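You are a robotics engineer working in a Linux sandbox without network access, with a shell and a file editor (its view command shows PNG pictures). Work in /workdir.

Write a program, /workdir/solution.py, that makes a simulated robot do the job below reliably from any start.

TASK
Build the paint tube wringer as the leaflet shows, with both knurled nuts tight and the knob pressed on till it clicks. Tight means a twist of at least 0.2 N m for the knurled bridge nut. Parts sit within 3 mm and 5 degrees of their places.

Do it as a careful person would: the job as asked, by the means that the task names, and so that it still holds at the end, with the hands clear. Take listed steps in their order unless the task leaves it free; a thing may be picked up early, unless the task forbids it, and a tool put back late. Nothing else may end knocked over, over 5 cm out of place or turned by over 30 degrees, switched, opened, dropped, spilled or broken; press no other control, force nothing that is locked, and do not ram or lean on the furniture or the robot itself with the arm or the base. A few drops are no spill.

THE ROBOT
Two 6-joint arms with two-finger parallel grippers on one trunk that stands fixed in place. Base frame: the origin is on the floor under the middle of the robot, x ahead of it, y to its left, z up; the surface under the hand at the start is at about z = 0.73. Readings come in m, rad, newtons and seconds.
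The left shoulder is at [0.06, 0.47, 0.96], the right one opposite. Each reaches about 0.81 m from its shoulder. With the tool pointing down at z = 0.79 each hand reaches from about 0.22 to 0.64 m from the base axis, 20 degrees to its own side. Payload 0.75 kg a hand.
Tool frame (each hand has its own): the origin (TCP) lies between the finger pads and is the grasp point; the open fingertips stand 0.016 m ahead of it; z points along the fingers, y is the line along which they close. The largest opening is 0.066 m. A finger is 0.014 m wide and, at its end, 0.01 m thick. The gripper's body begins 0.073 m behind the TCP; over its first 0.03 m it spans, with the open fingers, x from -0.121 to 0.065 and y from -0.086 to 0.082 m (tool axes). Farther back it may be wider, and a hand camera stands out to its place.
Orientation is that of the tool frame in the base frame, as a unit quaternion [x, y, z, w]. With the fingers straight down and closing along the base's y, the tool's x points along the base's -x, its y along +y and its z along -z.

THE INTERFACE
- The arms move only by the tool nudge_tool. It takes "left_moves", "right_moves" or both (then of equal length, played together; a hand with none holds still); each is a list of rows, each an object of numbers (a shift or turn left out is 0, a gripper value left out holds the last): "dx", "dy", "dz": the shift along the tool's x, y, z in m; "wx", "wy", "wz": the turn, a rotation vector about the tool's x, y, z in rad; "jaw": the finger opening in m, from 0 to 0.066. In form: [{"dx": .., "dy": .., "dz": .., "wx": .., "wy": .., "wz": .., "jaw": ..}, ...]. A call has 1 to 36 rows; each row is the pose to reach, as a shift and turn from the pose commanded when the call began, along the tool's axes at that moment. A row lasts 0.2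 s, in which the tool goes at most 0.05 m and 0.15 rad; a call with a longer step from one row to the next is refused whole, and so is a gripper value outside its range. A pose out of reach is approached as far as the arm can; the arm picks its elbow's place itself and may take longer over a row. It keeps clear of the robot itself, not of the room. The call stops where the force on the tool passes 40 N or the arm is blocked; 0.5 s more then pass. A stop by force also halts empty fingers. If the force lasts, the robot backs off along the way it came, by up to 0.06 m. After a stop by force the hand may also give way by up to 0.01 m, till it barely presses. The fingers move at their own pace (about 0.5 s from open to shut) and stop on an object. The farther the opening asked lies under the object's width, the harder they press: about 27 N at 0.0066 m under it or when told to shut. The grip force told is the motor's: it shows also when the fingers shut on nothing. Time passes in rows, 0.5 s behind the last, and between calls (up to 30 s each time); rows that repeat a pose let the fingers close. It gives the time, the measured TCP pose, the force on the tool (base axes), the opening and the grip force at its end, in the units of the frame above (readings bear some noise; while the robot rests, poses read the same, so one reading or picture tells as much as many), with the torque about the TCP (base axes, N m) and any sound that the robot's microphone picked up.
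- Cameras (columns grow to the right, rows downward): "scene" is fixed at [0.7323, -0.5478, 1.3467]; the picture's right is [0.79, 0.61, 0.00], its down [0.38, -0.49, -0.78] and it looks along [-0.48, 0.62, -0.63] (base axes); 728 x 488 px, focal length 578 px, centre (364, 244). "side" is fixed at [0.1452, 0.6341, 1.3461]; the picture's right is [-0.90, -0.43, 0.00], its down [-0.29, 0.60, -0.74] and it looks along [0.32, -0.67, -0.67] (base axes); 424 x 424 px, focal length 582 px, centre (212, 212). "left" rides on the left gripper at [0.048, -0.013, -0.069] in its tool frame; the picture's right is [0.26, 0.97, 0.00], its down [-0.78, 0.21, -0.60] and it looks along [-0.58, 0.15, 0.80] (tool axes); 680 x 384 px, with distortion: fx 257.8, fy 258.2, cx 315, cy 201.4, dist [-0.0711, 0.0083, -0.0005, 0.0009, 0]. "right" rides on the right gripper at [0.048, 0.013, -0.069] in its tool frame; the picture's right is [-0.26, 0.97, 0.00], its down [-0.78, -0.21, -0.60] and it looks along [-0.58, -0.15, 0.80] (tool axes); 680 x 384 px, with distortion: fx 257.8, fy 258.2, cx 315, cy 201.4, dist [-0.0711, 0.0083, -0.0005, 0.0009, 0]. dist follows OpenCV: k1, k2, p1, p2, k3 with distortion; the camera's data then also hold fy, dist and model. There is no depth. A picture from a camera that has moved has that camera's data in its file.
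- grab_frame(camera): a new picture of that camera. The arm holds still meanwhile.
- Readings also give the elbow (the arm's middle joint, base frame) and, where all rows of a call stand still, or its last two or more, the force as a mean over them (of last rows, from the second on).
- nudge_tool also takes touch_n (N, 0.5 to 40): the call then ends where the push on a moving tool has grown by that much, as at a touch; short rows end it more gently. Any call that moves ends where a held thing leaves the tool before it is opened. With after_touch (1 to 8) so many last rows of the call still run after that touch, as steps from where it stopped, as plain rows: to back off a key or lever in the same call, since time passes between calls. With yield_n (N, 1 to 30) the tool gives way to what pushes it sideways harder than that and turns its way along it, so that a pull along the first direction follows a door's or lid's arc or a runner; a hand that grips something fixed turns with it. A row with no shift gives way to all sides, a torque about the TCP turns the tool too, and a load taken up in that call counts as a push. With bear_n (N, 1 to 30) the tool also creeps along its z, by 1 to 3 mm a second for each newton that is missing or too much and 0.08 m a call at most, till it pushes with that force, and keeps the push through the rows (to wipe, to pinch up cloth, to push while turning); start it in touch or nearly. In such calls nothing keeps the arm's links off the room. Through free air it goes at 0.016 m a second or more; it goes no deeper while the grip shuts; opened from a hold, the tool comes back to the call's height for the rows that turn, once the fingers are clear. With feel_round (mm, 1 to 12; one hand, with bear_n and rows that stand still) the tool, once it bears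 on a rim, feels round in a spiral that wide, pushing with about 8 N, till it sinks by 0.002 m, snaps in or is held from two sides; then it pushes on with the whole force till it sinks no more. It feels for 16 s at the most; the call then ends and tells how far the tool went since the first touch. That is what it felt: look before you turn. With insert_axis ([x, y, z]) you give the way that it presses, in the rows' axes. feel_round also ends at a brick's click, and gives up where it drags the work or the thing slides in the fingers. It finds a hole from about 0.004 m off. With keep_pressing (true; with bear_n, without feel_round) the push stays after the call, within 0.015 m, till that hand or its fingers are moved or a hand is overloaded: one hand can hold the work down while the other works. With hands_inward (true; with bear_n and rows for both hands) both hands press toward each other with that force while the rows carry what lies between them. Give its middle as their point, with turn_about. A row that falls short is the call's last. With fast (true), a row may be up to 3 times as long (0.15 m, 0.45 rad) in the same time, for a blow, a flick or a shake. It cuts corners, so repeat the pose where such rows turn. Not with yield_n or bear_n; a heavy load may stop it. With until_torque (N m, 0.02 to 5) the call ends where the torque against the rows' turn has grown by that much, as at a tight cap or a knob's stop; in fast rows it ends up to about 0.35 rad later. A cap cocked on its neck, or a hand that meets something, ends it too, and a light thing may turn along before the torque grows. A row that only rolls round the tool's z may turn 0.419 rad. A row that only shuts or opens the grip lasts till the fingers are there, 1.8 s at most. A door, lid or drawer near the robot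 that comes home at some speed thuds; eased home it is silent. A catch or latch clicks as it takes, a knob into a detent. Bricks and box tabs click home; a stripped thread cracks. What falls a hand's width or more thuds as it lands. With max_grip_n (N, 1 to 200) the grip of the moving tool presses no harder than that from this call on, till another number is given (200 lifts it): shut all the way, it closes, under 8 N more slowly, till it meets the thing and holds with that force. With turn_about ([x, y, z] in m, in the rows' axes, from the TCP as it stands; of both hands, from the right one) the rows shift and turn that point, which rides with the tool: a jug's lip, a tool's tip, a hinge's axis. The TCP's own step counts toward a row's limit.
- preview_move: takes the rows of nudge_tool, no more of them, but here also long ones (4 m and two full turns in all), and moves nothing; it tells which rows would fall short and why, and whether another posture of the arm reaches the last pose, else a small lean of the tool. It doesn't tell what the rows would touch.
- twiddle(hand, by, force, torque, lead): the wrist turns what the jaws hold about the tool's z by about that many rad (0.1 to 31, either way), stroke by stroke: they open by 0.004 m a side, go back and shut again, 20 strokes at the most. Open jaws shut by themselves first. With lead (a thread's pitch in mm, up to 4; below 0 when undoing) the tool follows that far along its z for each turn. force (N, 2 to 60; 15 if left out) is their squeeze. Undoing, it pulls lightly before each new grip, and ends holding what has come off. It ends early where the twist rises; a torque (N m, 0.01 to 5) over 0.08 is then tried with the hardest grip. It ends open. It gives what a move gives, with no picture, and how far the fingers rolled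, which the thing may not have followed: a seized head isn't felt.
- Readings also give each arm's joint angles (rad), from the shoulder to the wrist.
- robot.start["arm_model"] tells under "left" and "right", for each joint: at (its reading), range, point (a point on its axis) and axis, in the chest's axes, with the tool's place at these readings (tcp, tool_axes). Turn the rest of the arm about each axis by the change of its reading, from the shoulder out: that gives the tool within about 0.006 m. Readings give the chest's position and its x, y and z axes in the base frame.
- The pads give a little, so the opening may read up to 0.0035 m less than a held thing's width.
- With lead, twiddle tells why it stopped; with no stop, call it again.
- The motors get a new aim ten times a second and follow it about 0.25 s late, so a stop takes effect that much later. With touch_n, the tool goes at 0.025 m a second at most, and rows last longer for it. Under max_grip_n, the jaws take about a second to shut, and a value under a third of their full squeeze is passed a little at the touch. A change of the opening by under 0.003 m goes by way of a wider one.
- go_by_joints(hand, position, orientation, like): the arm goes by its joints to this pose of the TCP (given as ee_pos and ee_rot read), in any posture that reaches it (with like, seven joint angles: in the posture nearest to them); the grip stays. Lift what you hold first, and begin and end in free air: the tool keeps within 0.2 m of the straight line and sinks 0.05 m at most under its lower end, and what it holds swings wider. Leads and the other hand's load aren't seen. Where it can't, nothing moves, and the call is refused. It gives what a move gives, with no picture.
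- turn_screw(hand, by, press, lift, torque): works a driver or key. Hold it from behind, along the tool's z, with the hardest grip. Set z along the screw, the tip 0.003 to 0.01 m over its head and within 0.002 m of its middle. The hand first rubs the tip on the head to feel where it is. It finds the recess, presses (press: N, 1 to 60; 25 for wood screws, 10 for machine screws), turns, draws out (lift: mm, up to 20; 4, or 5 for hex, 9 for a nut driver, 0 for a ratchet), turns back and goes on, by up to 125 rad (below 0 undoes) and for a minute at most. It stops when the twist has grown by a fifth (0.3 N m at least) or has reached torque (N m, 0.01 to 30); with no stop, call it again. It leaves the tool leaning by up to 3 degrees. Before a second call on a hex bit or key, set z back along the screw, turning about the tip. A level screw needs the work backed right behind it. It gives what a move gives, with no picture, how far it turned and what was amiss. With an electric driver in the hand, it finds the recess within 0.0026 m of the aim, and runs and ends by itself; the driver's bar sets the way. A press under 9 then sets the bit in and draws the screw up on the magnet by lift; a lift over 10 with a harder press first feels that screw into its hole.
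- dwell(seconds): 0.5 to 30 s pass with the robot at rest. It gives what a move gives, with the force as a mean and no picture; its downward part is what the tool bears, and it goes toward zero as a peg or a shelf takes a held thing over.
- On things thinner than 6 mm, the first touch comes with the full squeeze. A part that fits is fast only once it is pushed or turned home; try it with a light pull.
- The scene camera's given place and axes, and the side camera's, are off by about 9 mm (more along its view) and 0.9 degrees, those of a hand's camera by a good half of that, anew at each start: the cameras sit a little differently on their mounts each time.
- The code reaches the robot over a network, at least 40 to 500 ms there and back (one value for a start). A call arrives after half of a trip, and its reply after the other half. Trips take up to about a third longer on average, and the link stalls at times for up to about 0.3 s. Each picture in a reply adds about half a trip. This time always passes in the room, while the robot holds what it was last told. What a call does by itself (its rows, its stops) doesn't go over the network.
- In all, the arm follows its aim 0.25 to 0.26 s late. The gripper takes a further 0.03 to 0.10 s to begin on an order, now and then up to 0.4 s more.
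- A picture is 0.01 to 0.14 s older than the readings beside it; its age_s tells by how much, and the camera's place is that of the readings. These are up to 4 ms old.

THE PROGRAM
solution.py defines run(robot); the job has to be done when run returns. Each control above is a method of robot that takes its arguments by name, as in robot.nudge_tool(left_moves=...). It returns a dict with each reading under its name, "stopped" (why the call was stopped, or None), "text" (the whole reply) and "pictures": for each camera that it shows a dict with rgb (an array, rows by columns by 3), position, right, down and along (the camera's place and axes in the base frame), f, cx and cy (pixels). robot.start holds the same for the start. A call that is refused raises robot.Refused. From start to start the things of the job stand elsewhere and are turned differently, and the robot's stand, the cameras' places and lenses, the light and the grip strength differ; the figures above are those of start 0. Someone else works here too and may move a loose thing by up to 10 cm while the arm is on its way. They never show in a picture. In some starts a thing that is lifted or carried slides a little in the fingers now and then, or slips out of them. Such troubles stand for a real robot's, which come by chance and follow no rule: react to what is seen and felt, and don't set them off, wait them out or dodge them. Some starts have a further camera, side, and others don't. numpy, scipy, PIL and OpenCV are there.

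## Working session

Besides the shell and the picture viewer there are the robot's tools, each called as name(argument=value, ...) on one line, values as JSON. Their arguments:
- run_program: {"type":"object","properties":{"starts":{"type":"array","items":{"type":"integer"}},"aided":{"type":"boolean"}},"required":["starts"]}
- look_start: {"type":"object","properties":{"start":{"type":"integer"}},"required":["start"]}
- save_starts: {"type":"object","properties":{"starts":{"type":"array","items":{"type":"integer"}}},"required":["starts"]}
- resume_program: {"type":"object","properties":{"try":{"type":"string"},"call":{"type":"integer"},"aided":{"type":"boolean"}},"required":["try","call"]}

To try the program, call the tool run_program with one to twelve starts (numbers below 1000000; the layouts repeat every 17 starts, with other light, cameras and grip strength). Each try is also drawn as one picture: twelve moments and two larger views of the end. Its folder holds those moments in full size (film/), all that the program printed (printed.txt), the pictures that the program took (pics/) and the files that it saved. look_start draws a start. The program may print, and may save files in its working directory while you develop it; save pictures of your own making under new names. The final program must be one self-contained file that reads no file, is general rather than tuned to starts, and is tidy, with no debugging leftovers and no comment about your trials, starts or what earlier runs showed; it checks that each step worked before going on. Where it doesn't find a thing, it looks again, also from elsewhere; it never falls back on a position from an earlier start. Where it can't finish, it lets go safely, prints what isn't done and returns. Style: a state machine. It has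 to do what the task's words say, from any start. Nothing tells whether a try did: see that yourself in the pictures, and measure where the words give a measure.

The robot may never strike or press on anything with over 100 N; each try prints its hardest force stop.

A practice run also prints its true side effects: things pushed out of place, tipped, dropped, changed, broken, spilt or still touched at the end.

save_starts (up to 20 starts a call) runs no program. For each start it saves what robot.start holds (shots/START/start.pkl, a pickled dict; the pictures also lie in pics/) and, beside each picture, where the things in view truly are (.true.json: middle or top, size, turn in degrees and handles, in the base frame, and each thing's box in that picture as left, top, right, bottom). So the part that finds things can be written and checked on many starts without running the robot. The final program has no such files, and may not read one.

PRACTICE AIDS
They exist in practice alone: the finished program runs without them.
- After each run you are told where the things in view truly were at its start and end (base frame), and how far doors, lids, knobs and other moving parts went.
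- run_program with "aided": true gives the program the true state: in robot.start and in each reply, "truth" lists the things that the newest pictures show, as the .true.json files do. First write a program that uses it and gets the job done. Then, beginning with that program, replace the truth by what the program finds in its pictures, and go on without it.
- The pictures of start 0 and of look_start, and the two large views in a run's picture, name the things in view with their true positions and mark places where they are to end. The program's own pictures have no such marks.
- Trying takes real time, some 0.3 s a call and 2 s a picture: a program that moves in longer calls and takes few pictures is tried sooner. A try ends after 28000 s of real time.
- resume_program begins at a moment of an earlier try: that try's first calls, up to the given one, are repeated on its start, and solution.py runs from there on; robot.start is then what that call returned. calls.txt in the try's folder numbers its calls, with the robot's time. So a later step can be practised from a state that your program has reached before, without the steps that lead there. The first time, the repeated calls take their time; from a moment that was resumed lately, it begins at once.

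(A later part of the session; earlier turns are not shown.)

```bash
cd /workdir; cat src/10_geometry.py; sed -n 1,130p src/20_camera.py; cat dev/t13.py; ls runs | tail -25; df -h /workdir | tail -1
```

```text
"""Builds the paint tube wringer: rollers, bridge, two nuts, knob.

All places are kept in the work mat's frame: the origin is the middle of the mat's top face, x points away
from the robot, y to its left, z up. The mat's printed grid tells where a hand camera truly is; from that
each arm is calibrated, and the parts are measured by fitting their shapes to the edges in the pictures.
"""
from contextlib import suppress
from functools import cached_property, partial
from itertools import chain

import cv2
import numpy as np
from scipy.optimize import least_squares
from scipy.spatial import ConvexHull
from scipy.spatial.transform import Rotation

# ---------------------------------------------------------------------------------------------- geometry

EX, EY, EZ = np.eye(3)
MM = 0.001
DOWN = np.diag([-1.0, 1.0, -1.0])


class Trouble(Exception):
    """A step did not work."""


def pose(rot=None, pos=None):
    out = np.eye(4)
    if rot is not None:
        out[:3, :3] = rot
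    if pos is not None:
        out[:3, 3] = pos
    return out


def turn(vector):
    return cv2.Rodrigues(np.asarray(vector, float))[0]


def turn_of(rot):
    return Rotation.from_matrix(rot).as_rotvec()


def rot_y(angle):
    c, s = np.cos(angle), np.sin(angle)
    return np.array([[c, 0, s], [0, 1, 0], [-s, 0, c]])


def rot_z(angle):
    c, s = np.cos(angle), np.sin(angle)
    return np.array([[c, -s, 0], [s, c, 0], [0, 0, 1]])


def inverse(a):
    return pose(a[:3, :3].T, -a[:3, :3].T @ a[:3, 3])


def carry(a, points):
    return np.asarray(points, float) @ a[:3, :3].T + a[:3, 3]


def shifted(a, shift):
    return pose(a[:3, :3], a[:3, 3] + shift)


def stepped(a, step):
    """The pose shifted by step[:3] and turned about its own origin by step[3:], both in the outer axes."""
    return pose(turn(step[3:]) @ a[:3, :3], a[:3, 3] + step[:3])


def gap(a, b):
    """The step that takes pose b to pose a."""
    return np.r_[a[:3, 3] - b[:3, 3], turn_of(a[:3, :3] @ b[:3, :3].T)]


def norm(v, axis=-1):
    return np.linalg.norm(v, axis=axis)


def unit(v):
    v = np.asarray(v, float)
    return v / (norm(v)[..., None] + 1e-12)


def sideways(vectors, axis):
    return vectors - (vectors @ axis)[..., None] * axis


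def angle_between(a, b):
    return np.arccos(np.clip(unit(a) @ unit(b), -1, 1))


def swing(a, b):
    """The least rotation that takes direction a to direction b."""
    return turn(unit(np.cross(a, b)) * angle_between(a, b))


def nearest_rotation(matrix):
    u, _, vt = np.linalg.svd(matrix)
    return u @ vt


def yaw_of(a):
    return np.arctan2(a[1, 0], a[0, 0])


def wrap(angle):
    return (angle + np.pi) % (2 * np.pi) - np.pi


# ---------------------------------------------------------------------------------------------- pictures

MAT_HALF = np.array([0.17, 0.26])
MAT_HEIGHT = 0.738
TABLE = -0.008
PITCH = 0.02
GRID_X = np.arange(-0.15, 0.151, PITCH)
GRID_Y = np.arange(-0.24, 0.241, PITCH)
GRID = np.array([[[x, y, 0], [0, PITCH, 0]] for x in GRID_X for y in GRID_Y[:-1]]
                + [[[x, y, 0], [PITCH, 0, 0]] for x in GRID_X[:-1] for y in GRID_Y])


def sample(image, pixels):
    """The image's values at these pixel places; zero outside it."""
    flat = pixels.reshape(-1, 2).astype(np.float32)
    count = len(flat)
    flat = np.concatenate([flat, np.zeros((256 - count % 256, 2), np.float32)]).reshape(-1, 256, 2)
    out = cv2.remap(image, flat, None, cv2.INTER_LINEAR, borderMode=cv2.BORDER_CONSTANT)
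    return out.reshape((-1,) + image.shape[2:])[:count].reshape(pixels.shape[:-1] + image.shape[2:])


def shrink(mask, size):
    return cv2.erode(mask.astype(np.uint8), np.ones((size, size), np.uint8)) > 0


def grow(mask, size):
    return cv2.dilate(mask.astype(np.uint8), np.ones((size, size), np.uint8)) > 0


class View:
    """One picture, its lens and the place of its camera."""

    def __init__(self, picture):
        self.rgb = np.asarray(picture["rgb"])
        self.focal = np.array([picture["f"], picture.get("fy", picture["f"])], float)
        self.centre = np.array([picture["cx"], picture["cy"]], float)
        self.dist = np.array(picture.get("dist", [0] * 5), float)
        axes = np.c_[picture["right"], picture["down"], picture["along"]]
        self.read = pose(nearest_rotation(axes), picture["position"])
        self.place = self.read
        self.height, self.width = self.rgb.shape[:2]
        self.located = False
        self.tool = None
        self.fingers = np.zeros((self.height, self.width), bool)
        self.mat_colour = None

    @cached_property
    def soft(self):
        return cv2.GaussianBlur(self.rgb.astype(np.float32), (0, 0), 0.7)

    def green(self):
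        r, g, b = np.moveaxis(self.soft, 2, 0)
        total = r + g + b + 12
        return (g - r > 0.035 * total) & (g - b > 0.005 * total)

    def pale(self):
        """Pixels much brighter than the mat and of little colour, as the table's are."""
        rgb, green = self.soft, self.green()
        level = np.median(rgb[green].sum(1)) if green.any() else 200
        return (rgb.sum(2) > 1.5 * level) & (rgb[..., 0] < 1.45 * rgb[..., 2]) & ~green

    def tinted(self, tint, points):
        """Which of the points look like this material. The mat's colour is the white balance."""
        colours = sample(self.soft, self.project(points))
        r, g, b = np.moveaxis(np.log((colours + 4) / (self.mat_colour + 4)), -1, 0)
        light, warm, yellow = (r + g + b) / 3, r - g, g - b
        plain = (warm > 0.12) & (warm < 0.45) & (yellow < 0.15)
        return {"red": (warm > 0.65) & (yellow < 0.25),
                "gold": (warm > 0.12) & (yellow > 0.15) & (yellow > warm - 0.2),
                "black": plain & (light < 0.42) & (yellow < warm - 0.27),
                "cream": plain & (light > 0.45) & (yellow > warm - 0.305) | (colours[..., :2].min(-1) > 243),
                "grey": plain & (light > 0.1)}[tint]

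    def _distort(self, x, y):
        k1, k2, p1, p2, k3 = self.dist
        r2 = np.minimum(x * x + y * y, 6)
        gain = 1 + r2 * (k1 + r2 * (k2 + r2 * k3))
        return gain, 2 * p1 * x * y + p2 * (r2 + 2 * x * x), p1 * (r2 + 2 * y * y) + 2 * p2 * x * y

    def project(self, points, place=None):
        place = self.place if place is None else place
        local = (np.asarray(points, float) - place[:3, 3]) @ place[:3, :3]
        depth = np.maximum(local[..., 2], 1e-4)
        x, y = local[..., 0] / depth, local[..., 1] / depth
        gain, dx, dy = self._distort(x, y)
        return np.stack([x * gain + dx, y * gain + dy], -1) * self.focal + self.centre

    def rays(self, pixels):
        """Directions in the camera's axes."""
        seen = (np.asarray(pixels, float) - self.centre) / self.focal
        x, y = seen[..., 0], seen[..., 1]
        for _ in range(8):
            gain, dx, dy = self._distort(x, y)
            x, y = (seen[..., 0] - dx) / gain, (seen[..., 1] - dy) / gain
        return np.stack([x, y, np.ones_like(x)], -1)

    def on_plane(self, pixels, height):
        way = self.rays(pixels) @ self.place[:3, :3].T
        return self.place[:3, 3] + way * ((height - self.place[2, 3]) / np.minimum(way[..., 2], -1e-3))[..., None]

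    def shows(self, points, margin=2):
        """Which of the points lie in the picture, clear of the hand's own fingers."""
        points = np.asarray(points, float)
        ahead = unit(points - self.place[:3, 3]) @ self.place[:3, 2] > 0.4
        u, v = np.moveaxis(self.project(points), -1, 0)
        inside = ahead & (u >= margin) & (v >= margin) & (u < self.width - 1 - margin) & (v < self.height - 1 - margin)
        return inside & ~self.fingers[np.where(inside, v, 0).round().astype(int), np.where(inside, u, 0).round().astype(int)]


class GridFit:
    """Finds where a camera truly is from the mat's printed grid."""

    def __init__(self, view):
        self.view = view
        self.mat = view.green()
        self.inner = shrink(self.mat, 3).astype(np.float32)
        self.light = np.log(view.rgb.astype(np.float32).sum(2) + 20)

    def run(self, guess, blind):
        """Sets the view's place; blind means that the guess may be degrees and centimetres off."""
        view = self.view
        view.place = guess
        if blind:
            view.located = self._lock() and self._refine((4, 2)) and self._choose_cell(guess) and self._refine((2, 2))
        else:
            view.located = self._refine((4, 2, 2))
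            miss = gap(view.place, guess)
            view.located = view.located and norm(miss[:3]) < 7 * MM and norm(miss[3:]) < 0.03
        if not view.located:
            view.place = guess
# replays a search: t13.py RUN STATE LO HI
from t6 import *
import time
run,st,lo,hi=sys.argv[1],*map(int,sys.argv[2:5]); job=H.load(f'/workdir/runs/{run}/state_{st}.pkl'); b=job.bench; V=[v for v in views(run,lo,hi) if v.located]
main.LOG=lambda *a: print(*map(H.fmt,a)) if a[0]=='found' or len(sys.argv)>5 else 0
for p in b.things:
    p.fitted,p.lost=p.done,not p.done
    if lo==0: p.place=None
t=time.time(); print(b.recognise(V),time.time()-t)
042_start72
042_start74
042_start76
042_start78
042_start83
042_start84
043_start100
043_start85
043_start86
043_start88
043_start92
043_start93
043_start94
043_start95
043_start96
044_start101
044_start105
044_start112
044_start87
044_start89
044_start90
044_start91
044_start97
044_start98
044_start99
/dev/vda        252G  6.0G   76G   8% /
```

```bash
cd /workdir; for r in runs/04[0-4]*; do echo "$r: $(grep -E "TROUBLE" $r/log.txt | cut -c1-150 | tr '\n' '|')"; done
```

```text
runs/040_start39: 
runs/041_start53: 
runs/041_start58: 702 TROUBLE the knob does not sit in its place|
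runs/041_start60: 781 TROUBLE the knob does not sit in its place|
runs/041_start61: 755 TROUBLE a pose was out of reach|791 TROUBLE no hand reaches the place of the knob|819 TROUBLE no hand reaches the place of the knob|847 TROUBLE no hand reaches the place of the knob|875 TROUBLE no hand reaches the place of the knob|
runs/041_start62: 
runs/041_start63: 240 TROUBLE stopped in row 11 (left hand): the held thing left the tool; the commanded pose is now the measured one|442 TROUBLE the right nut left the fingers|443 TROUBLE stopped in row 2 (left hand): the held thing left the tool; the commanded pose is now the measured one|745 TROUBLE the knob does not sit in its place|
runs/041_start64: 184 TROUBLE the bridge left the fingers|185 TROUBLE stopped in row 1 (left hand): the held thing left the tool; the commanded pose is now the measured one|859 TROUBLE the knob does not sit in its place|
runs/041_start65: 
runs/042_start68: 226 TROUBLE the left nut left the fingers|453 TROUBLE stopped in row 18 (right hand): the held thing left the tool; the commanded pose is now the measured one|
runs/042_start69: 
runs/042_start71: 
runs/042_start72: 
runs/042_start74: 
runs/042_start76: 821 TROUBLE the left nut does not run down its stud|1540 TROUBLE the right nut does not run down its stud|
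runs/042_start78: 333 TROUBLE the left nut does not go into its place|335 TROUBLE stopped in row 4 (left hand): the arm was blocked; the commanded pose is now the measured one|337 TROUBLE stopped in row 4 (left hand): the arm was blocked; the commanded pose is now the measured one|339 TROUBLE stopped in row 4 (left hand): the arm was blocked; the commanded pose is now the measured one|341 TROUBLE stopped in row 4 (left hand): the arm was blocked; the commanded pose is now the measured one|
runs/042_start83: 493 TROUBLE the frame is not where it was|979 TROUBLE the knob does not go into its place|
runs/042_start84: 
runs/043_start100: 
runs/043_start85: 194 TROUBLE the left nut left the fingers|
runs/043_start86: 170 TROUBLE stopped in row 4 (right hand): the held thing left the tool; the commanded pose is now the measured one|
runs/043_start88: 179 TROUBLE no hand can take the left nut|218 TROUBLE no hand can take the left nut|249 TROUBLE no hand can take the left nut|280 TROUBLE no hand can take the left nut|311 TROUBLE no hand can take the left nut|
runs/043_start92: 
runs/043_start93: 
runs/043_start94: 
runs/043_start95: 
runs/043_start96: 197 TROUBLE the left nut left the fingers|
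runs/044_start101: 172 TROUBLE stopped in row 4 (left hand): the held thing left the tool; the commanded pose is now the measured one|
runs/044_start105: 475 TROUBLE the left nut does not get tight|
runs/044_start112: 
runs/044_start87: 
runs/044_start89: 
runs/044_start90: 
runs/044_start91: 169 TROUBLE stopped in row 11 (right hand): the held thing left the tool; the commanded pose is now the measured one|394 TROUBLE could not get hold of the bridge|518 TROUBLE no hand can take the bridge|549 TROUBLE no hand can take the bridge|639 TROUBLE no hand can take the bridge|
runs/044_start97: 187 TROUBLE stopped in row 4 (left hand): the held thing left the tool; the commanded pose is now the measured one|235 TROUBLE stopped in row 11 (left hand): the held thing left the tool; the commanded pose is now the measured one|
runs/044_start98: 
runs/044_start99: 165 TROUBLE stopped in row 18 (right hand): the held thing left the tool; the commanded pose is now the measured one|
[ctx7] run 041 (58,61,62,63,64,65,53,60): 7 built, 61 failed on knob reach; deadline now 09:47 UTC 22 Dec
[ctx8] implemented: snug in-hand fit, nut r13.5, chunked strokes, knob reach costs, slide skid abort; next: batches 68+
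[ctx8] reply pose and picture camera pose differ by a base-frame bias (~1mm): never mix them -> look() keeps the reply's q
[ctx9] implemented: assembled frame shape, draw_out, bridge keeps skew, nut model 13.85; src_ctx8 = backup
```

```bash
cd /workdir; cat dev/harness.py | head -80; sed -n 1,20p dev/t6.py; grep -n -B6 -A3 "TROUBLE" runs/044_start99/log.txt | cut -c1-200 | head -30
```

```text
"""dev only: logs views, counts calls, pickles state"""
import pickle, sys, os, time, copy, numpy as np
np.set_printoptions(precision=1,suppress=True,linewidth=190)
import main
class Proxy:
    def __init__(s,robot): s._r=robot; s.start=robot.start; s.Refused=robot.Refused; s.n=0; s.truth=robot.start.get('truth'); s.f=open('replies.txt','a'); s.clock=0
    def __getattr__(s,k):
        if k.startswith('__'): raise AttributeError(k)
        def f(**kw):
            r=getattr(s._r,k)(**kw)
            s.n+=1
            if r.get('truth'): s.truth=r['truth']
            s.clock=r.get('clock',s.clock)
            sides=[x for x in('left','right') if x+'_moves' in kw or kw.get('hand')==x] or ['left','right']
            t=[l for l in r['text'].splitlines() if not l.startswith(('chest','left_elbow','right_elbow','truth','left_ee_rot','right_ee_rot')+tuple(x+'_' for x in('left','right') if x not in sides))]
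            print(s.n,k,{a:(b if not a.endswith('moves') else len(b)) for a,b in kw.items()},' | '.join(t),file=s.f,flush=True)
            odd=[l for l in t if not l.startswith(('left_','right_','clock','taken','left joints','right joints'))]
            if odd: main.LOG('!!',*odd)
            return r
        return f
def consts():
    d={}
    for k,v in vars(main).items():
        if isinstance(v,(main.Shape,main.Kind)): d[id(v)]=k
    return d
class P(pickle.Pickler):
    def persistent_id(s,o): return 'robot' if isinstance(o,Proxy) else s.c.get(id(o))
def dump(o,name):
    with open(name,'wb') as f: p=P(f); p.c=consts(); p.dump(o)
def load(name,robot=None):
    class U(pickle.Unpickler):
        def persistent_load(s,i): return robot if i=='robot' else getattr(main,i)
    with open(name,'rb') as f: return U(f).load()
def log_views(main):
    look=main.Arm.look
    def f(self,*a,**k):
        v=look(self,*a,**k); v.side=self.side; v.call=self.robot.n; v.opening=self.opening; v.truth=self.robot.truth; v.mount=self.model.mount
        w=copy.copy(v); w.__dict__.pop('soft',None); w.fingers=None
        os.makedirs('views',exist_ok=True); dump(w,f'views/{v.call:04d}.pkl')
        if not v.located: main.LOG('(unlocated)')
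        return v
    main.Arm.look=f
    send=main.Arm._send
    def h(self,commands,**k):
        r=send(self,commands,**k)
        with open('moves.pkl','ab') as f: pickle.dump(dict(n=self.robot.n,side=self.side,ok=r,cmd=np.array([main.backward(self.shoulder,c) for c in commands]),q=self.q,force=self.force,torque=self.torque,aim=self.aim,ways=self.ways,lag=self.friction.state.copy(),shoulder=self.shoulder,clock=self.robot.clock),f)
        return r
    main.Arm._send=h
    fit=main.fit
    def g(shape,guess,views,*a,**k):
        r=fit(shape,guess,views,*a,**k)
        if len(views)==1 and hasattr(views[0],'call'):
            with open('fits.pkl','ab') as f: pickle.dump((views[0].call,consts().get(id(shape),'FRAME'),guess,r[0],r[1],views[0].place),f)
        return r
    main.fit=g
def fits(run,name='fits'):
    out=[]
    with open(f'/workdir/runs/{run}/{name}.pkl','rb') as f:
        try:
            while 1: out.append(pickle.load(f))
        except EOFError: return out
def views(run):
    import glob
    return [load(f) for f in sorted(glob.glob(f'/workdir/runs/{run}/views/*.pkl'))]
def fmt(x):
    if isinstance(x,np.ndarray):
        if x.shape==(4,4):
            return f'<{x[0,3]*1e3:.1f},{x[1,3]*1e3:.1f},{x[2,3]*1e3:.1f} y{np.degrees(main.yaw_of(x)):.0f} t{np.degrees(np.arccos(min(1,abs(x[2,2])))):.0f}>'
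        if x.shape==(6,): return '['+' '.join(f'{v*1e3:.1f}' for v in x[:3])+'|'+' '.join(f'{v:.1f}' for v in np.degrees(x[3:]))+']'
        return '['+' '.join(f'{v:.3g}' for v in x.ravel())+']'
    if isinstance(x,(float,np.floating)): return f'{x:.3g}'
    return str(x)
def wrap(robot,n=0,echo=False):
    robot=Proxy(robot); robot.n=n; log_views(main); f=open('log.txt','a')
    def LOG(*a):
        line=f'{robot.n} '+' '.join(map(fmt,a)); print(line,file=f,flush=True)
        if echo: print(line)
    main.LOG=LOG
    return robot
def save(robot,o,tag=''): dump(o,f'state_{robot.n}.pkl'); main.LOG('== state',robot.n,tag,f't={robot.clock}')
from data import *
import main
K=kit()
def assembled(idx): return Shape([b/MM for b in FRAME.bodies]+[carry(K[i].seat,b)/MM for i in idx for b in K[i].kind.shape.bodies],step=3)
def views(run,lo,hi):
    V=[]
    for f in sorted(glob.glob(f'/workdir/runs/{run}/views/*.pkl')):
        if lo<=int(f[-8:-4])<=hi: v=H.load(f); v.fingers=finger_mask(v,v.mount,v.opening); V.append(v)
    return V
if __name__=='__main__':
  for run,lo,hi,st,n in (('042_start68',454,484,484,4),('042_start68',227,257,257,3),('042_start83',990,1018,1018,5),('042_start68',0,70,70,0)):
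    job=H.load(sorted(glob.glob(f'/workdir/runs/{run}/state_{st}.pkl'))[0]); F=job.bench.frame.place; V=best_views(views(run,lo,hi),F[:3,3],[],7)
    riders=[(K[i].kind.shape,F@K[i].seat) for i in range(n)]
    print(run,lo,'bare',fit(FRAME,F,V,FLAT,(),(4,3))[1],cover(FRAME_KIND,F,V,()),'occl',fit(FRAME,F,V,FLAT,riders,(4,3))[1],cover(FRAME_KIND,F,V,riders),'asm',fit(assembled(range(2,n)),F,V,FLAT,(),(4,3))[1],'all',fit(assembled(range(n)),F,V,FLAT,(),(4,3))[1])
119-154 plan 2.3 right <-50.5,-269.3,18.1 y-127 t28> <24.7,-4.3,89.8 y-86 t24>
120-158 measure bridge [0.3 0.3 -0.3|-0.2 0.1 -0.2] 0.654
121-161   settle [0.326 -0.436 -0.591] 0.573
122-161 at grip bridge [-0.4 0.4 0.6|0.0 -0.1 -0.2] [-1.2 -0.7 2.5]
123-164 load bridge [-0.9 0.3 -0.6|-0.3 -0.4 0.5] 0.64 0.641 0.0459
124-165 !! heard: thud stopped in row 18 (right hand): the held thing left the tool; the commanded pose is now the measured one
125:165 TROUBLE stopped in row 18 (right hand): the held thing left the tool; the commanded pose is now the measured one
126-165 == state 165 recover bridge t=422.5
127-196   candidates <-0.0,0.4,-0.0 y0 t0> 0.45
128-196   candidates <-0.0,0.4,-0.0 y0 t0> 0.45 <-0.0,0.4,-0.0 y0 t0> 0.449
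```

```bash
cd /workdir; for r in 041_start63 041_start64 042_start68 043_start85 043_start86 043_start96 044_start101 044_start91 044_start97 044_start99; do echo "--- $r"; grep -E "TROUBLE| plan |found (bridge|left nut|right nut)|heard: thud" runs/$r/log.txt | awk '$1>120 && $1<520' | cut -c1-130 | head -14; done
```

```text
--- 041_start63
133 plan 0.851 left <40.0,175.0,21.5 y91 t1> <19.8,0.7,67.0 y90 t0>
171 plan 14 right <132.6,-90.6,27.6 y-81 t34> None
189 plan 0.31 left <-106.5,0.7,21.6 y91 t10> <26.7,2.2,89.3 y-90 t8>
230 plan -0.0787 left <115.3,158.8,18.5 y135 t5> <36.3,40.2,101.5 y-59 t5>
240 !! heard: thud stopped in row 11 (left hand): the held thing left the tool; the commanded pose is now the measured one
240 TROUBLE stopped in row 11 (left hand): the held thing left the tool; the commanded pose is now the measured one
271 found left nut <115.7,158.7,-0.0 y-0 t0> 0.745
271 found right nut <-101.0,-214.9,-0.0 y-0 t0> 0.714
271 plan -0.0787 left <115.1,159.4,18.5 y135 t5> <36.8,40.0,101.5 y-59 t5>
433 plan 3.58 left <-104.3,-209.2,19.4 y120 t30> <30.6,-41.5,102.4 y-160 t30>
442 TROUBLE the right nut left the fingers
443 TROUBLE stopped in row 2 (left hand): the held thing left the tool; the commanded pose is now the measured one
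474 found right nut <-100.9,-214.4,-0.0 y-0 t0> 0.716
474 plan 3.61 left <-102.6,-208.1,19.4 y105 t30> <30.6,-41.3,102.4 y-160 t30>
--- 041_start64
151 plan 6.14 right <95.8,-265.3,20.0 y-2 t19> None
173 plan 0.16 left <-70.0,-111.0,20.8 y180 t6> <27.0,0.3,88.5 y90 t0>
184 TROUBLE the bridge left the fingers
185 TROUBLE stopped in row 1 (left hand): the held thing left the tool; the commanded pose is now the measured one
216 found bridge <-69.6,-106.0,6.6 y90 t16> 0.63
216 found left nut <140.1,-75.8,-0.0 y-0 t0> 0.704
216 found right nut <-15.0,-258.1,-0.0 y0 t0> 0.7
216 plan 0.549 left <-72.6,-103.6,22.1 y-178 t16> <26.9,3.3,89.8 y90 t15>
257 plan 4.87 left <138.0,-72.2,19.4 y120 t20> <38.5,36.5,102.4 y-67 t20>
439 plan 2.89 right <-15.0,-258.1,18.0 y-135 t0> None
457 plan -0.00381 left <-68.2,-109.8,18.0 y90 t0> <36.9,-40.8,101.0 y-76 t0>
--- 042_start68
122 plan 0.887 left <39.9,175.1,21.6 y90 t1> <19.8,1.1,67.0 y91 t0>
169 plan 0.946 right <22.6,-258.2,19.2 y138 t17> <26.9,-3.5,90.0 y-89 t22>
214 plan 0.0228 left <102.3,78.1,18.5 y75 t5> <36.2,40.4,101.5 y-75 t5>
226 TROUBLE the left nut left the fingers
257 found left nut <-113.6,-246.7,-0.0 y-0 t0> 0.837
257 found right nut <103.3,78.0,-0.0 y0 t0> 0.78
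257 plan 0.109 left <103.7,78.8,18.5 y60 t5> <36.5,40.3,101.5 y-75 t5>
442 plan 2.78 right <-112.1,-249.3,19.3 y-60 t15> <38.5,-40.8,102.3 y-59 t15>
453 !! heard: thud stopped in row 18 (right hand): the held thing left the tool; the commanded pose is now the measured one
453 TROUBLE stopped in row 18 (right hand): the held thing left the tool; the commanded pose is now the measured one
484 found right nut <-27.6,-128.3,-0.0 y0 t0> 0.728
484 plan 2.69 right <-29.8,-130.4,19.3 y-135 t15> <38.6,-40.4,102.3 y-59 t15>
--- 043_start85
146 plan 0.686 right <23.8,-259.2,18.8 y138 t10> <25.1,-2.8,89.6 y-87 t18>
182 plan 0.0206 left <102.1,78.1,18.5 y75 t5> <36.7,39.6,101.5 y-75 t5>
194 TROUBLE the left nut left the fingers
225 found left nut <103.4,76.1,-0.0 y-0 t0> 0.778
225 found right nut <-113.7,-246.7,-0.0 y-0 t0> 0.716
225 plan 0.13 left <103.8,76.9,18.5 y60 t5> <37.2,39.5,101.5 y-75 t5>
424 plan 2.69 right <-111.6,-250.3,19.4 y-60 t20> <40.0,-42.7,102.4 y-52 t20>
--- 043_start86
158 plan 1.7 right <-5.3,-217.8,22.3 y118 t23> <24.9,-4.2,89.8 y-86 t24>
170 TROUBLE stopped in row 4 (right hand): the held thing left the tool; the commanded pose is now the measured one
201 found bridge <-1.6,-221.2,6.6 y-151 t16> 0.63
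201 found left nut <121.1,-79.8,-0.0 y-0 t0> 0.715
201 found right nut <-114.7,-58.8,-0.0 y-0 t0> 0.678
201 plan 1.71 right <-6.0,-218.4,22.3 y-63 t23> <24.9,-4.3,89.8 y94 t24>
240 plan 1.69 left <-115.2,-58.0,18.5 y120 t5> <35.9,39.8,101.5 y-152 t5>
471 plan 5.15 right <119.1,-87.3,19.1 y-105 t35> <39.8,-46.6,102.1 y-75 t35>
--- 043_start96
155 plan 2.45 right <7.3,-136.7,22.7 y-60 t18> <24.8,-17.7,89.6 y93 t18>
187 plan 5.7 left <-142.8,-25.0,19.1 y90 t35> <29.0,39.6,102.1 y-176 t35>
197 TROUBLE the left nut left the fingers
228 found left nut <-145.3,-32.3,-0.0 y-0 t0> 0.751
228 found right nut <109.1,-76.8,-0.0 y-0 t0> 0.732
228 plan 5.7 left <-152.0,-28.4,19.1 y150 t35> <29.2,39.6,102.1 y-176 t35>
240 found left nut <-136.7,-131.7,-0.0 y0 t0> 0.803
240 plan 5.82 left <-140.6,-124.9,19.1 y120 t35> <29.2,39.6,102.1 y-176 t35>
--- 044_start101
143 plan 3.66 right <37.1,-277.2,17.4 y-86 t6> None
161 plan 0.493 left <-72.0,-114.7,21.6 y-1 t10> <25.2,-1.2,89.2 y91 t13>
172 TROUBLE stopped in row 4 (left hand): the held thing left the tool; the commanded pose is now the measured one
203 found bridge <-71.9,-107.6,6.6 y-90 t16> 0.689
203 found left nut <124.0,56.1,-0.0 y0 t0> 0.725
203 found right nut <-108.9,-41.7,-0.0 y-0 t0> 0.703
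203 plan 0.534 left <-73.4,-110.0,21.6 y179 t10> <25.0,-1.2,89.2 y-89 t13>
235 plan 0.876 left <123.1,56.3,18.5 y-15 t5> <36.2,40.9,101.5 y-60 t5>
397 plan -0.0559 left <-108.9,-41.7,18.0 y120 t0> <37.2,-39.5,101.0 y-68 t0>
--- 044_start91
158 plan 2.42 right <-135.6,-220.7,21.5 y-90 t17> <24.6,-19.4,89.8 y94 t24>
169 TROUBLE stopped in row 11 (right hand): the held thing left the tool; the commanded pose is now the measured one
200 found bridge <-212.3,-408.2,31.0 y180 t43> 0.741
200 found left nut <-117.8,117.2,-0.0 y-0 t0> 0.711
200 found right nut <123.2,-110.8,-0.0 y-0 t0> 0.683
200 plan 5.81 right <-204.1,-398.0,40.2 y119 t60> <25.0,-2.7,89.6 y-87 t18>
233 found bridge <-212.5,-407.3,30.6 y180 t42> 0.787
233 plan 5.81 right <-204.2,-397.3,39.9 y119 t59> <25.0,-2.7,89.6 y-87 t18>
265 found bridge <-210.8,-406.1,32.8 y180 t43> 0.789
265 plan 8.73 right <-208.6,-381.1,36.2 y124 t59> <27.0,-19.3,90.0 y-90 t22>
298 found bridge <-212.5,-407.2,30.5 y180 t43> 0.789
298 plan 5.8 right <-204.3,-397.0,39.7 y120 t60> <25.0,-2.7,89.6 y-87 t18>
331 found bridge <-212.4,-407.5,30.7 y180 t43> 0.791
331 plan 7.38 right <-204.2,-400.4,40.2 y-73 t51> None
--- 044_start97
155 plan 14.9 right <132.5,-102.7,27.6 y99 t34> None
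173 plan 0.39 left <-104.6,-75.5,20.8 y135 t6> <25.3,0.3,88.3 y-90 t10>
187 TROUBLE stopped in row 4 (left hand): the held thing left the tool; the commanded pose is now the measured one
218 found bridge <-107.8,-75.3,6.6 y-134 t16> 0.628
218 found left nut <-101.0,-214.9,-0.0 y0 t0> 0.732
218 found right nut <116.0,158.0,-0.0 y-0 t0> 0.713
218 plan 0.429 left <-109.5,-76.9,20.8 y-44 t6> <25.2,0.3,88.3 y90 t10>
235 TROUBLE stopped in row 11 (left hand): the held thing left the tool; the commanded pose is now the measured one
266 found bridge <-108.9,-70.8,6.6 y-126 t16> 0.65
266 found left nut <116.0,158.1,-0.0 y-0 t0> 0.71
266 found right nut <-100.9,-214.8,-0.0 y-0 t0> 0.697
266 plan 0.422 left <-110.3,-72.7,20.8 y-36 t6> <25.2,0.3,88.3 y90 t10>
304 plan -0.079 left <115.3,158.7,18.5 y135 t5> <37.4,39.5,101.5 y-60 t5>
467 plan 3.59 left <-104.2,-209.1,19.4 y120 t30> <30.8,-42.6,102.4 y-161 t30>
--- 044_start99
154 plan 2.3 right <-50.5,-269.3,18.1 y-127 t28> <24.7,-4.3,89.8 y-86 t24>
165 !! heard: thud stopped in row 18 (right hand): the held thing left the tool; the commanded pose is now the measured one
165 TROUBLE stopped in row 18 (right hand): the held thing left the tool; the commanded pose is now the measured one
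196 found bridge <-55.1,-262.6,3.1 y-24 t13> 0.696
196 found left nut <102.0,98.2,-0.0 y0 t0> 0.74
196 found right nut <120.1,35.2,-0.0 y-0 t0> 0.687
196 plan 1.69 right <-56.6,-268.8,18.4 y-116 t28> <25.0,-4.2,89.8 y-86 t24>
231 plan 2.07 left <101.2,101.2,19.3 y105 t15> <34.2,38.5,102.3 y-145 t15>
449 plan 13.7 left <118.7,42.9,23.6 y70 t27> None
466 plan 4.81 left <103.9,82.2,19.1 y105 t35> <29.8,-39.2,102.1 y-176 t35>
```

```bash
cd /workdir; cp -r src src_ctx9; cat dev/pl.py; cat dev/sub.py; cat dev/data.py | head -30; sed -n 80,120p dev/harness.py
```

```text
from data import *
import time
SEATS={'steel':pose(ALONG_SHAFT,[.02,0,.038]),'brass':pose(ALONG_SHAFT,[.02,0,.059]),'bridge':pose(None,[.027,0,.074]),'nutL':pose(None,[.037,.04,.0893]),'nutR':pose(None,[.037,-.04,.0893]),'knob':pose(ALONG_SHAFT,[.02,-.048,.038])}
def world(s):
    T=true_things(s); m=np.array([t for t in layouts.things(s%17) if 'mat' in t['name']][0]['centre']); m[2]=.738
    L,R=H.load('/workdir/dev/arms.pkl')
    for a in (L,R): a.model.base_guess=pose(None,-m); a.model._set(np.zeros(18)); a.touch_up=np.eye(4)
    P={}
    for n,c,t in T:
        tilt=np.radians(t['tilt']); tr=turn([tilt,0,0])
        if n=='black bridge': r=rot_z(np.radians(t['yaw']+90))@rot_y(tilt); P['bridge']=(BRIDGE_KIND,pose(r,c-r@[0,0,.0005]))
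        if n=='cream knob': P['knob']=(KNOB_KIND,KNOB_KIND.squared(pose(tr,c-tr@[0,0,.011]+[0,0,.001*(tilt>0)])))
        if 'nut' in n: P['nut1' if 'nut1' not in P else 'nut2']=(NUT_KIND,NUT_KIND.squared(pose(tr,c-tr@[0,0,.007])))
    P['steel']=(STEEL_KIND,pose(ALONG_SHAFT,[-.06,.175,.0145])); P['brass']=(BRASS_KIND,pose(ALONG_SHAFT,[.04,.175,.0145]))
    return L,R,P,[(ROBOT_SLAB,pose(None,-m)),(FIXTURES,np.eye(4))],m
def simulate(L,R,P,fixed,F=np.eye(4)):
    o=''; ks=sorted(['nut1','nut2'],key=lambda k:-P[k][1][1,3]); cost=[0]
    main.LOG=lambda *a: cost.__setitem__(0,a[1])
    lean=lambda t:np.degrees(angle_between(t[:3,2],-EZ))
    for name,seat in (('steel','steel'),('brass','brass'),('bridge','bridge'),(ks[0],'nutL'),(ks[1],'nutR'),('knob','knob')):
        kind,place=P[name]; T=Terrain(fixed+[(FRAME,F)]+[(k.shape,p) for n,(k,p) in P.items() if n!=name])
        K=[p.seat for p in kit()]; S={'steel':K[0],'brass':K[1],'bridge':K[2],'nutL':K[3],'nutR':K[4],'knob':shifted(K[5],[0,-.003,0])}[seat]
        puts=turning_choices([L,R],S,T) if kind is NUT_KIND else choices([L,R],kind,kind.fine_grips,S,T,-EY if name=='knob' else EZ)
        o+=f' |{seat[:4]}'
        for k in range(4):
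            pk,put=plan([L,R],kind,place,puts,T)
            if pk is None: o+=' NONE'; break
            o+=f' {cost[0]:.1f}'*(k==0)+f' {pk.arm.side[0]}{lean(pk.tool):.0f}'+'r'*pk.grip.rough
            if put is not None: o+=f'>{lean(put.tool):.0f}'+(f'a{len(put.arc)}' if kind is NUT_KIND else ''); break
            c,_,place=relay(kind,place,[Choice(0,pk.arm,pk.grip,pk.tool)],puts,T)
            o+=f'({place[0,3]*1e3:.0f},{place[1,3]*1e3:.0f})'
        P[name]=(kind,F@S)
    return o
if __name__=='__main__':
  import main
  for s in eval(sys.argv[1]) if len(sys.argv)>1 else range(17):
    L,R,P,fixed,m=world(s); t0=time.time()
    print(f'{s:2d}',simulate(L,R,P,fixed),f'{time.time()-t0:.0f}s',flush=True)
def sub(f,a,b,n=1):
    p='/workdir/src/'+f; s=open(p).read(); assert s.count(a)>=1,(f,a); assert n==0 or s.count(a)==n,(f,a,s.count(a)); open(p,'w').write(s.replace(a,b))
import sys; sys.path.insert(0,'/workdir/dev')
from exp import *
from mont import mont
import layouts,glob
def load(run):
    V=H.views(run)
    for v in V: v.fingers=finger_mask(v,v.mount,v.opening)
    return V
def true_things(s):
    T=layouts.things(s%17); m=np.array([t for t in T if 'mat' in t['name']][0]['centre']); m[2]=0.738
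    return [(t['name'],np.array(t['centre'])-m,t) for t in T]
def overlay(v,items,size=(340,260),zoom=None,centre=None,draw=True,gamma=0.7):
    sh,pl=items[0]; px=v.project(carry(pl,sh.corners)); c=(px.min(0)+px.max(0))/2 if centre is None else v.project(np.array(centre))
    z=zoom or min(6,0.85*min(np.array(size)/(px.max(0)-px.min(0))))
    M=np.array([[z,0,size[0]/2-z*c[0]],[0,z,size[1]/2-z*c[1]]])
    im=cv2.warpAffine((255*(v.rgb[...,::-1]/255)**gamma).astype(np.uint8),M,size,flags=cv2.INTER_CUBIC)
    for k,(sh,pl) in enumerate(items if draw else []):
        P,T,o=sh.edges(pl,v,items[:k]+items[k+1:])
        for p,oo in zip(v.project(P)@M[:,:2].T+M[:,2],o): cv2.circle(im,tuple((p*8).round().astype(int)),6,(255,255,0) if oo else (0,255,0),-1,cv2.LINE_AA,3)
    return im
def refine(build,P,groups,free,iters=6,spread=None,span=4):
    """groups: [[pose, views, others]]; refines the named params together with the poses"""
    P=dict(P)
    for it in range(iters):
        sh=build(**P); V0=sh.corners
        # barycentric weights of samples
        W=np.zeros((len(sh.points),len(V0)))
        for i,(p,t) in enumerate(zip(sh.points,sh.tangents)):
            on=np.nonzero(norm(np.cross(V0-p,t))<2e-7)[0]; s=(V0[on]-p)@t
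            if (s<0).any() and (s>0).any():
def save(robot,o,tag=''): dump(o,f'state_{robot.n}.pkl'); main.LOG('== state',robot.n,tag,f't={robot.clock}')
def resume(robot,run,n,echo=False):
    robot=wrap(robot,n,echo); return robot,load(f'/workdir/runs/{run}/state_{n}.pkl',robot)
def resume_at(robot,run,state,n):
    """job of a nearby state, arm bookkeeping as it was after call n"""
    robot=wrap(robot,n); job=load(f'/workdir/runs/{run}/state_{state}.pkl',robot)
    for a in job.bench.arms:
        m=[m for m in fits(run,'moves') if m['n']<=n and m['side']==a.side][-1]
        a.note(robot.start); a.command=main.forward(a.shoulder,m['cmd'][-1]); a.aim=m['aim']; a.ways=m['ways']; a.friction.state=m['lag']
    return robot,job
```

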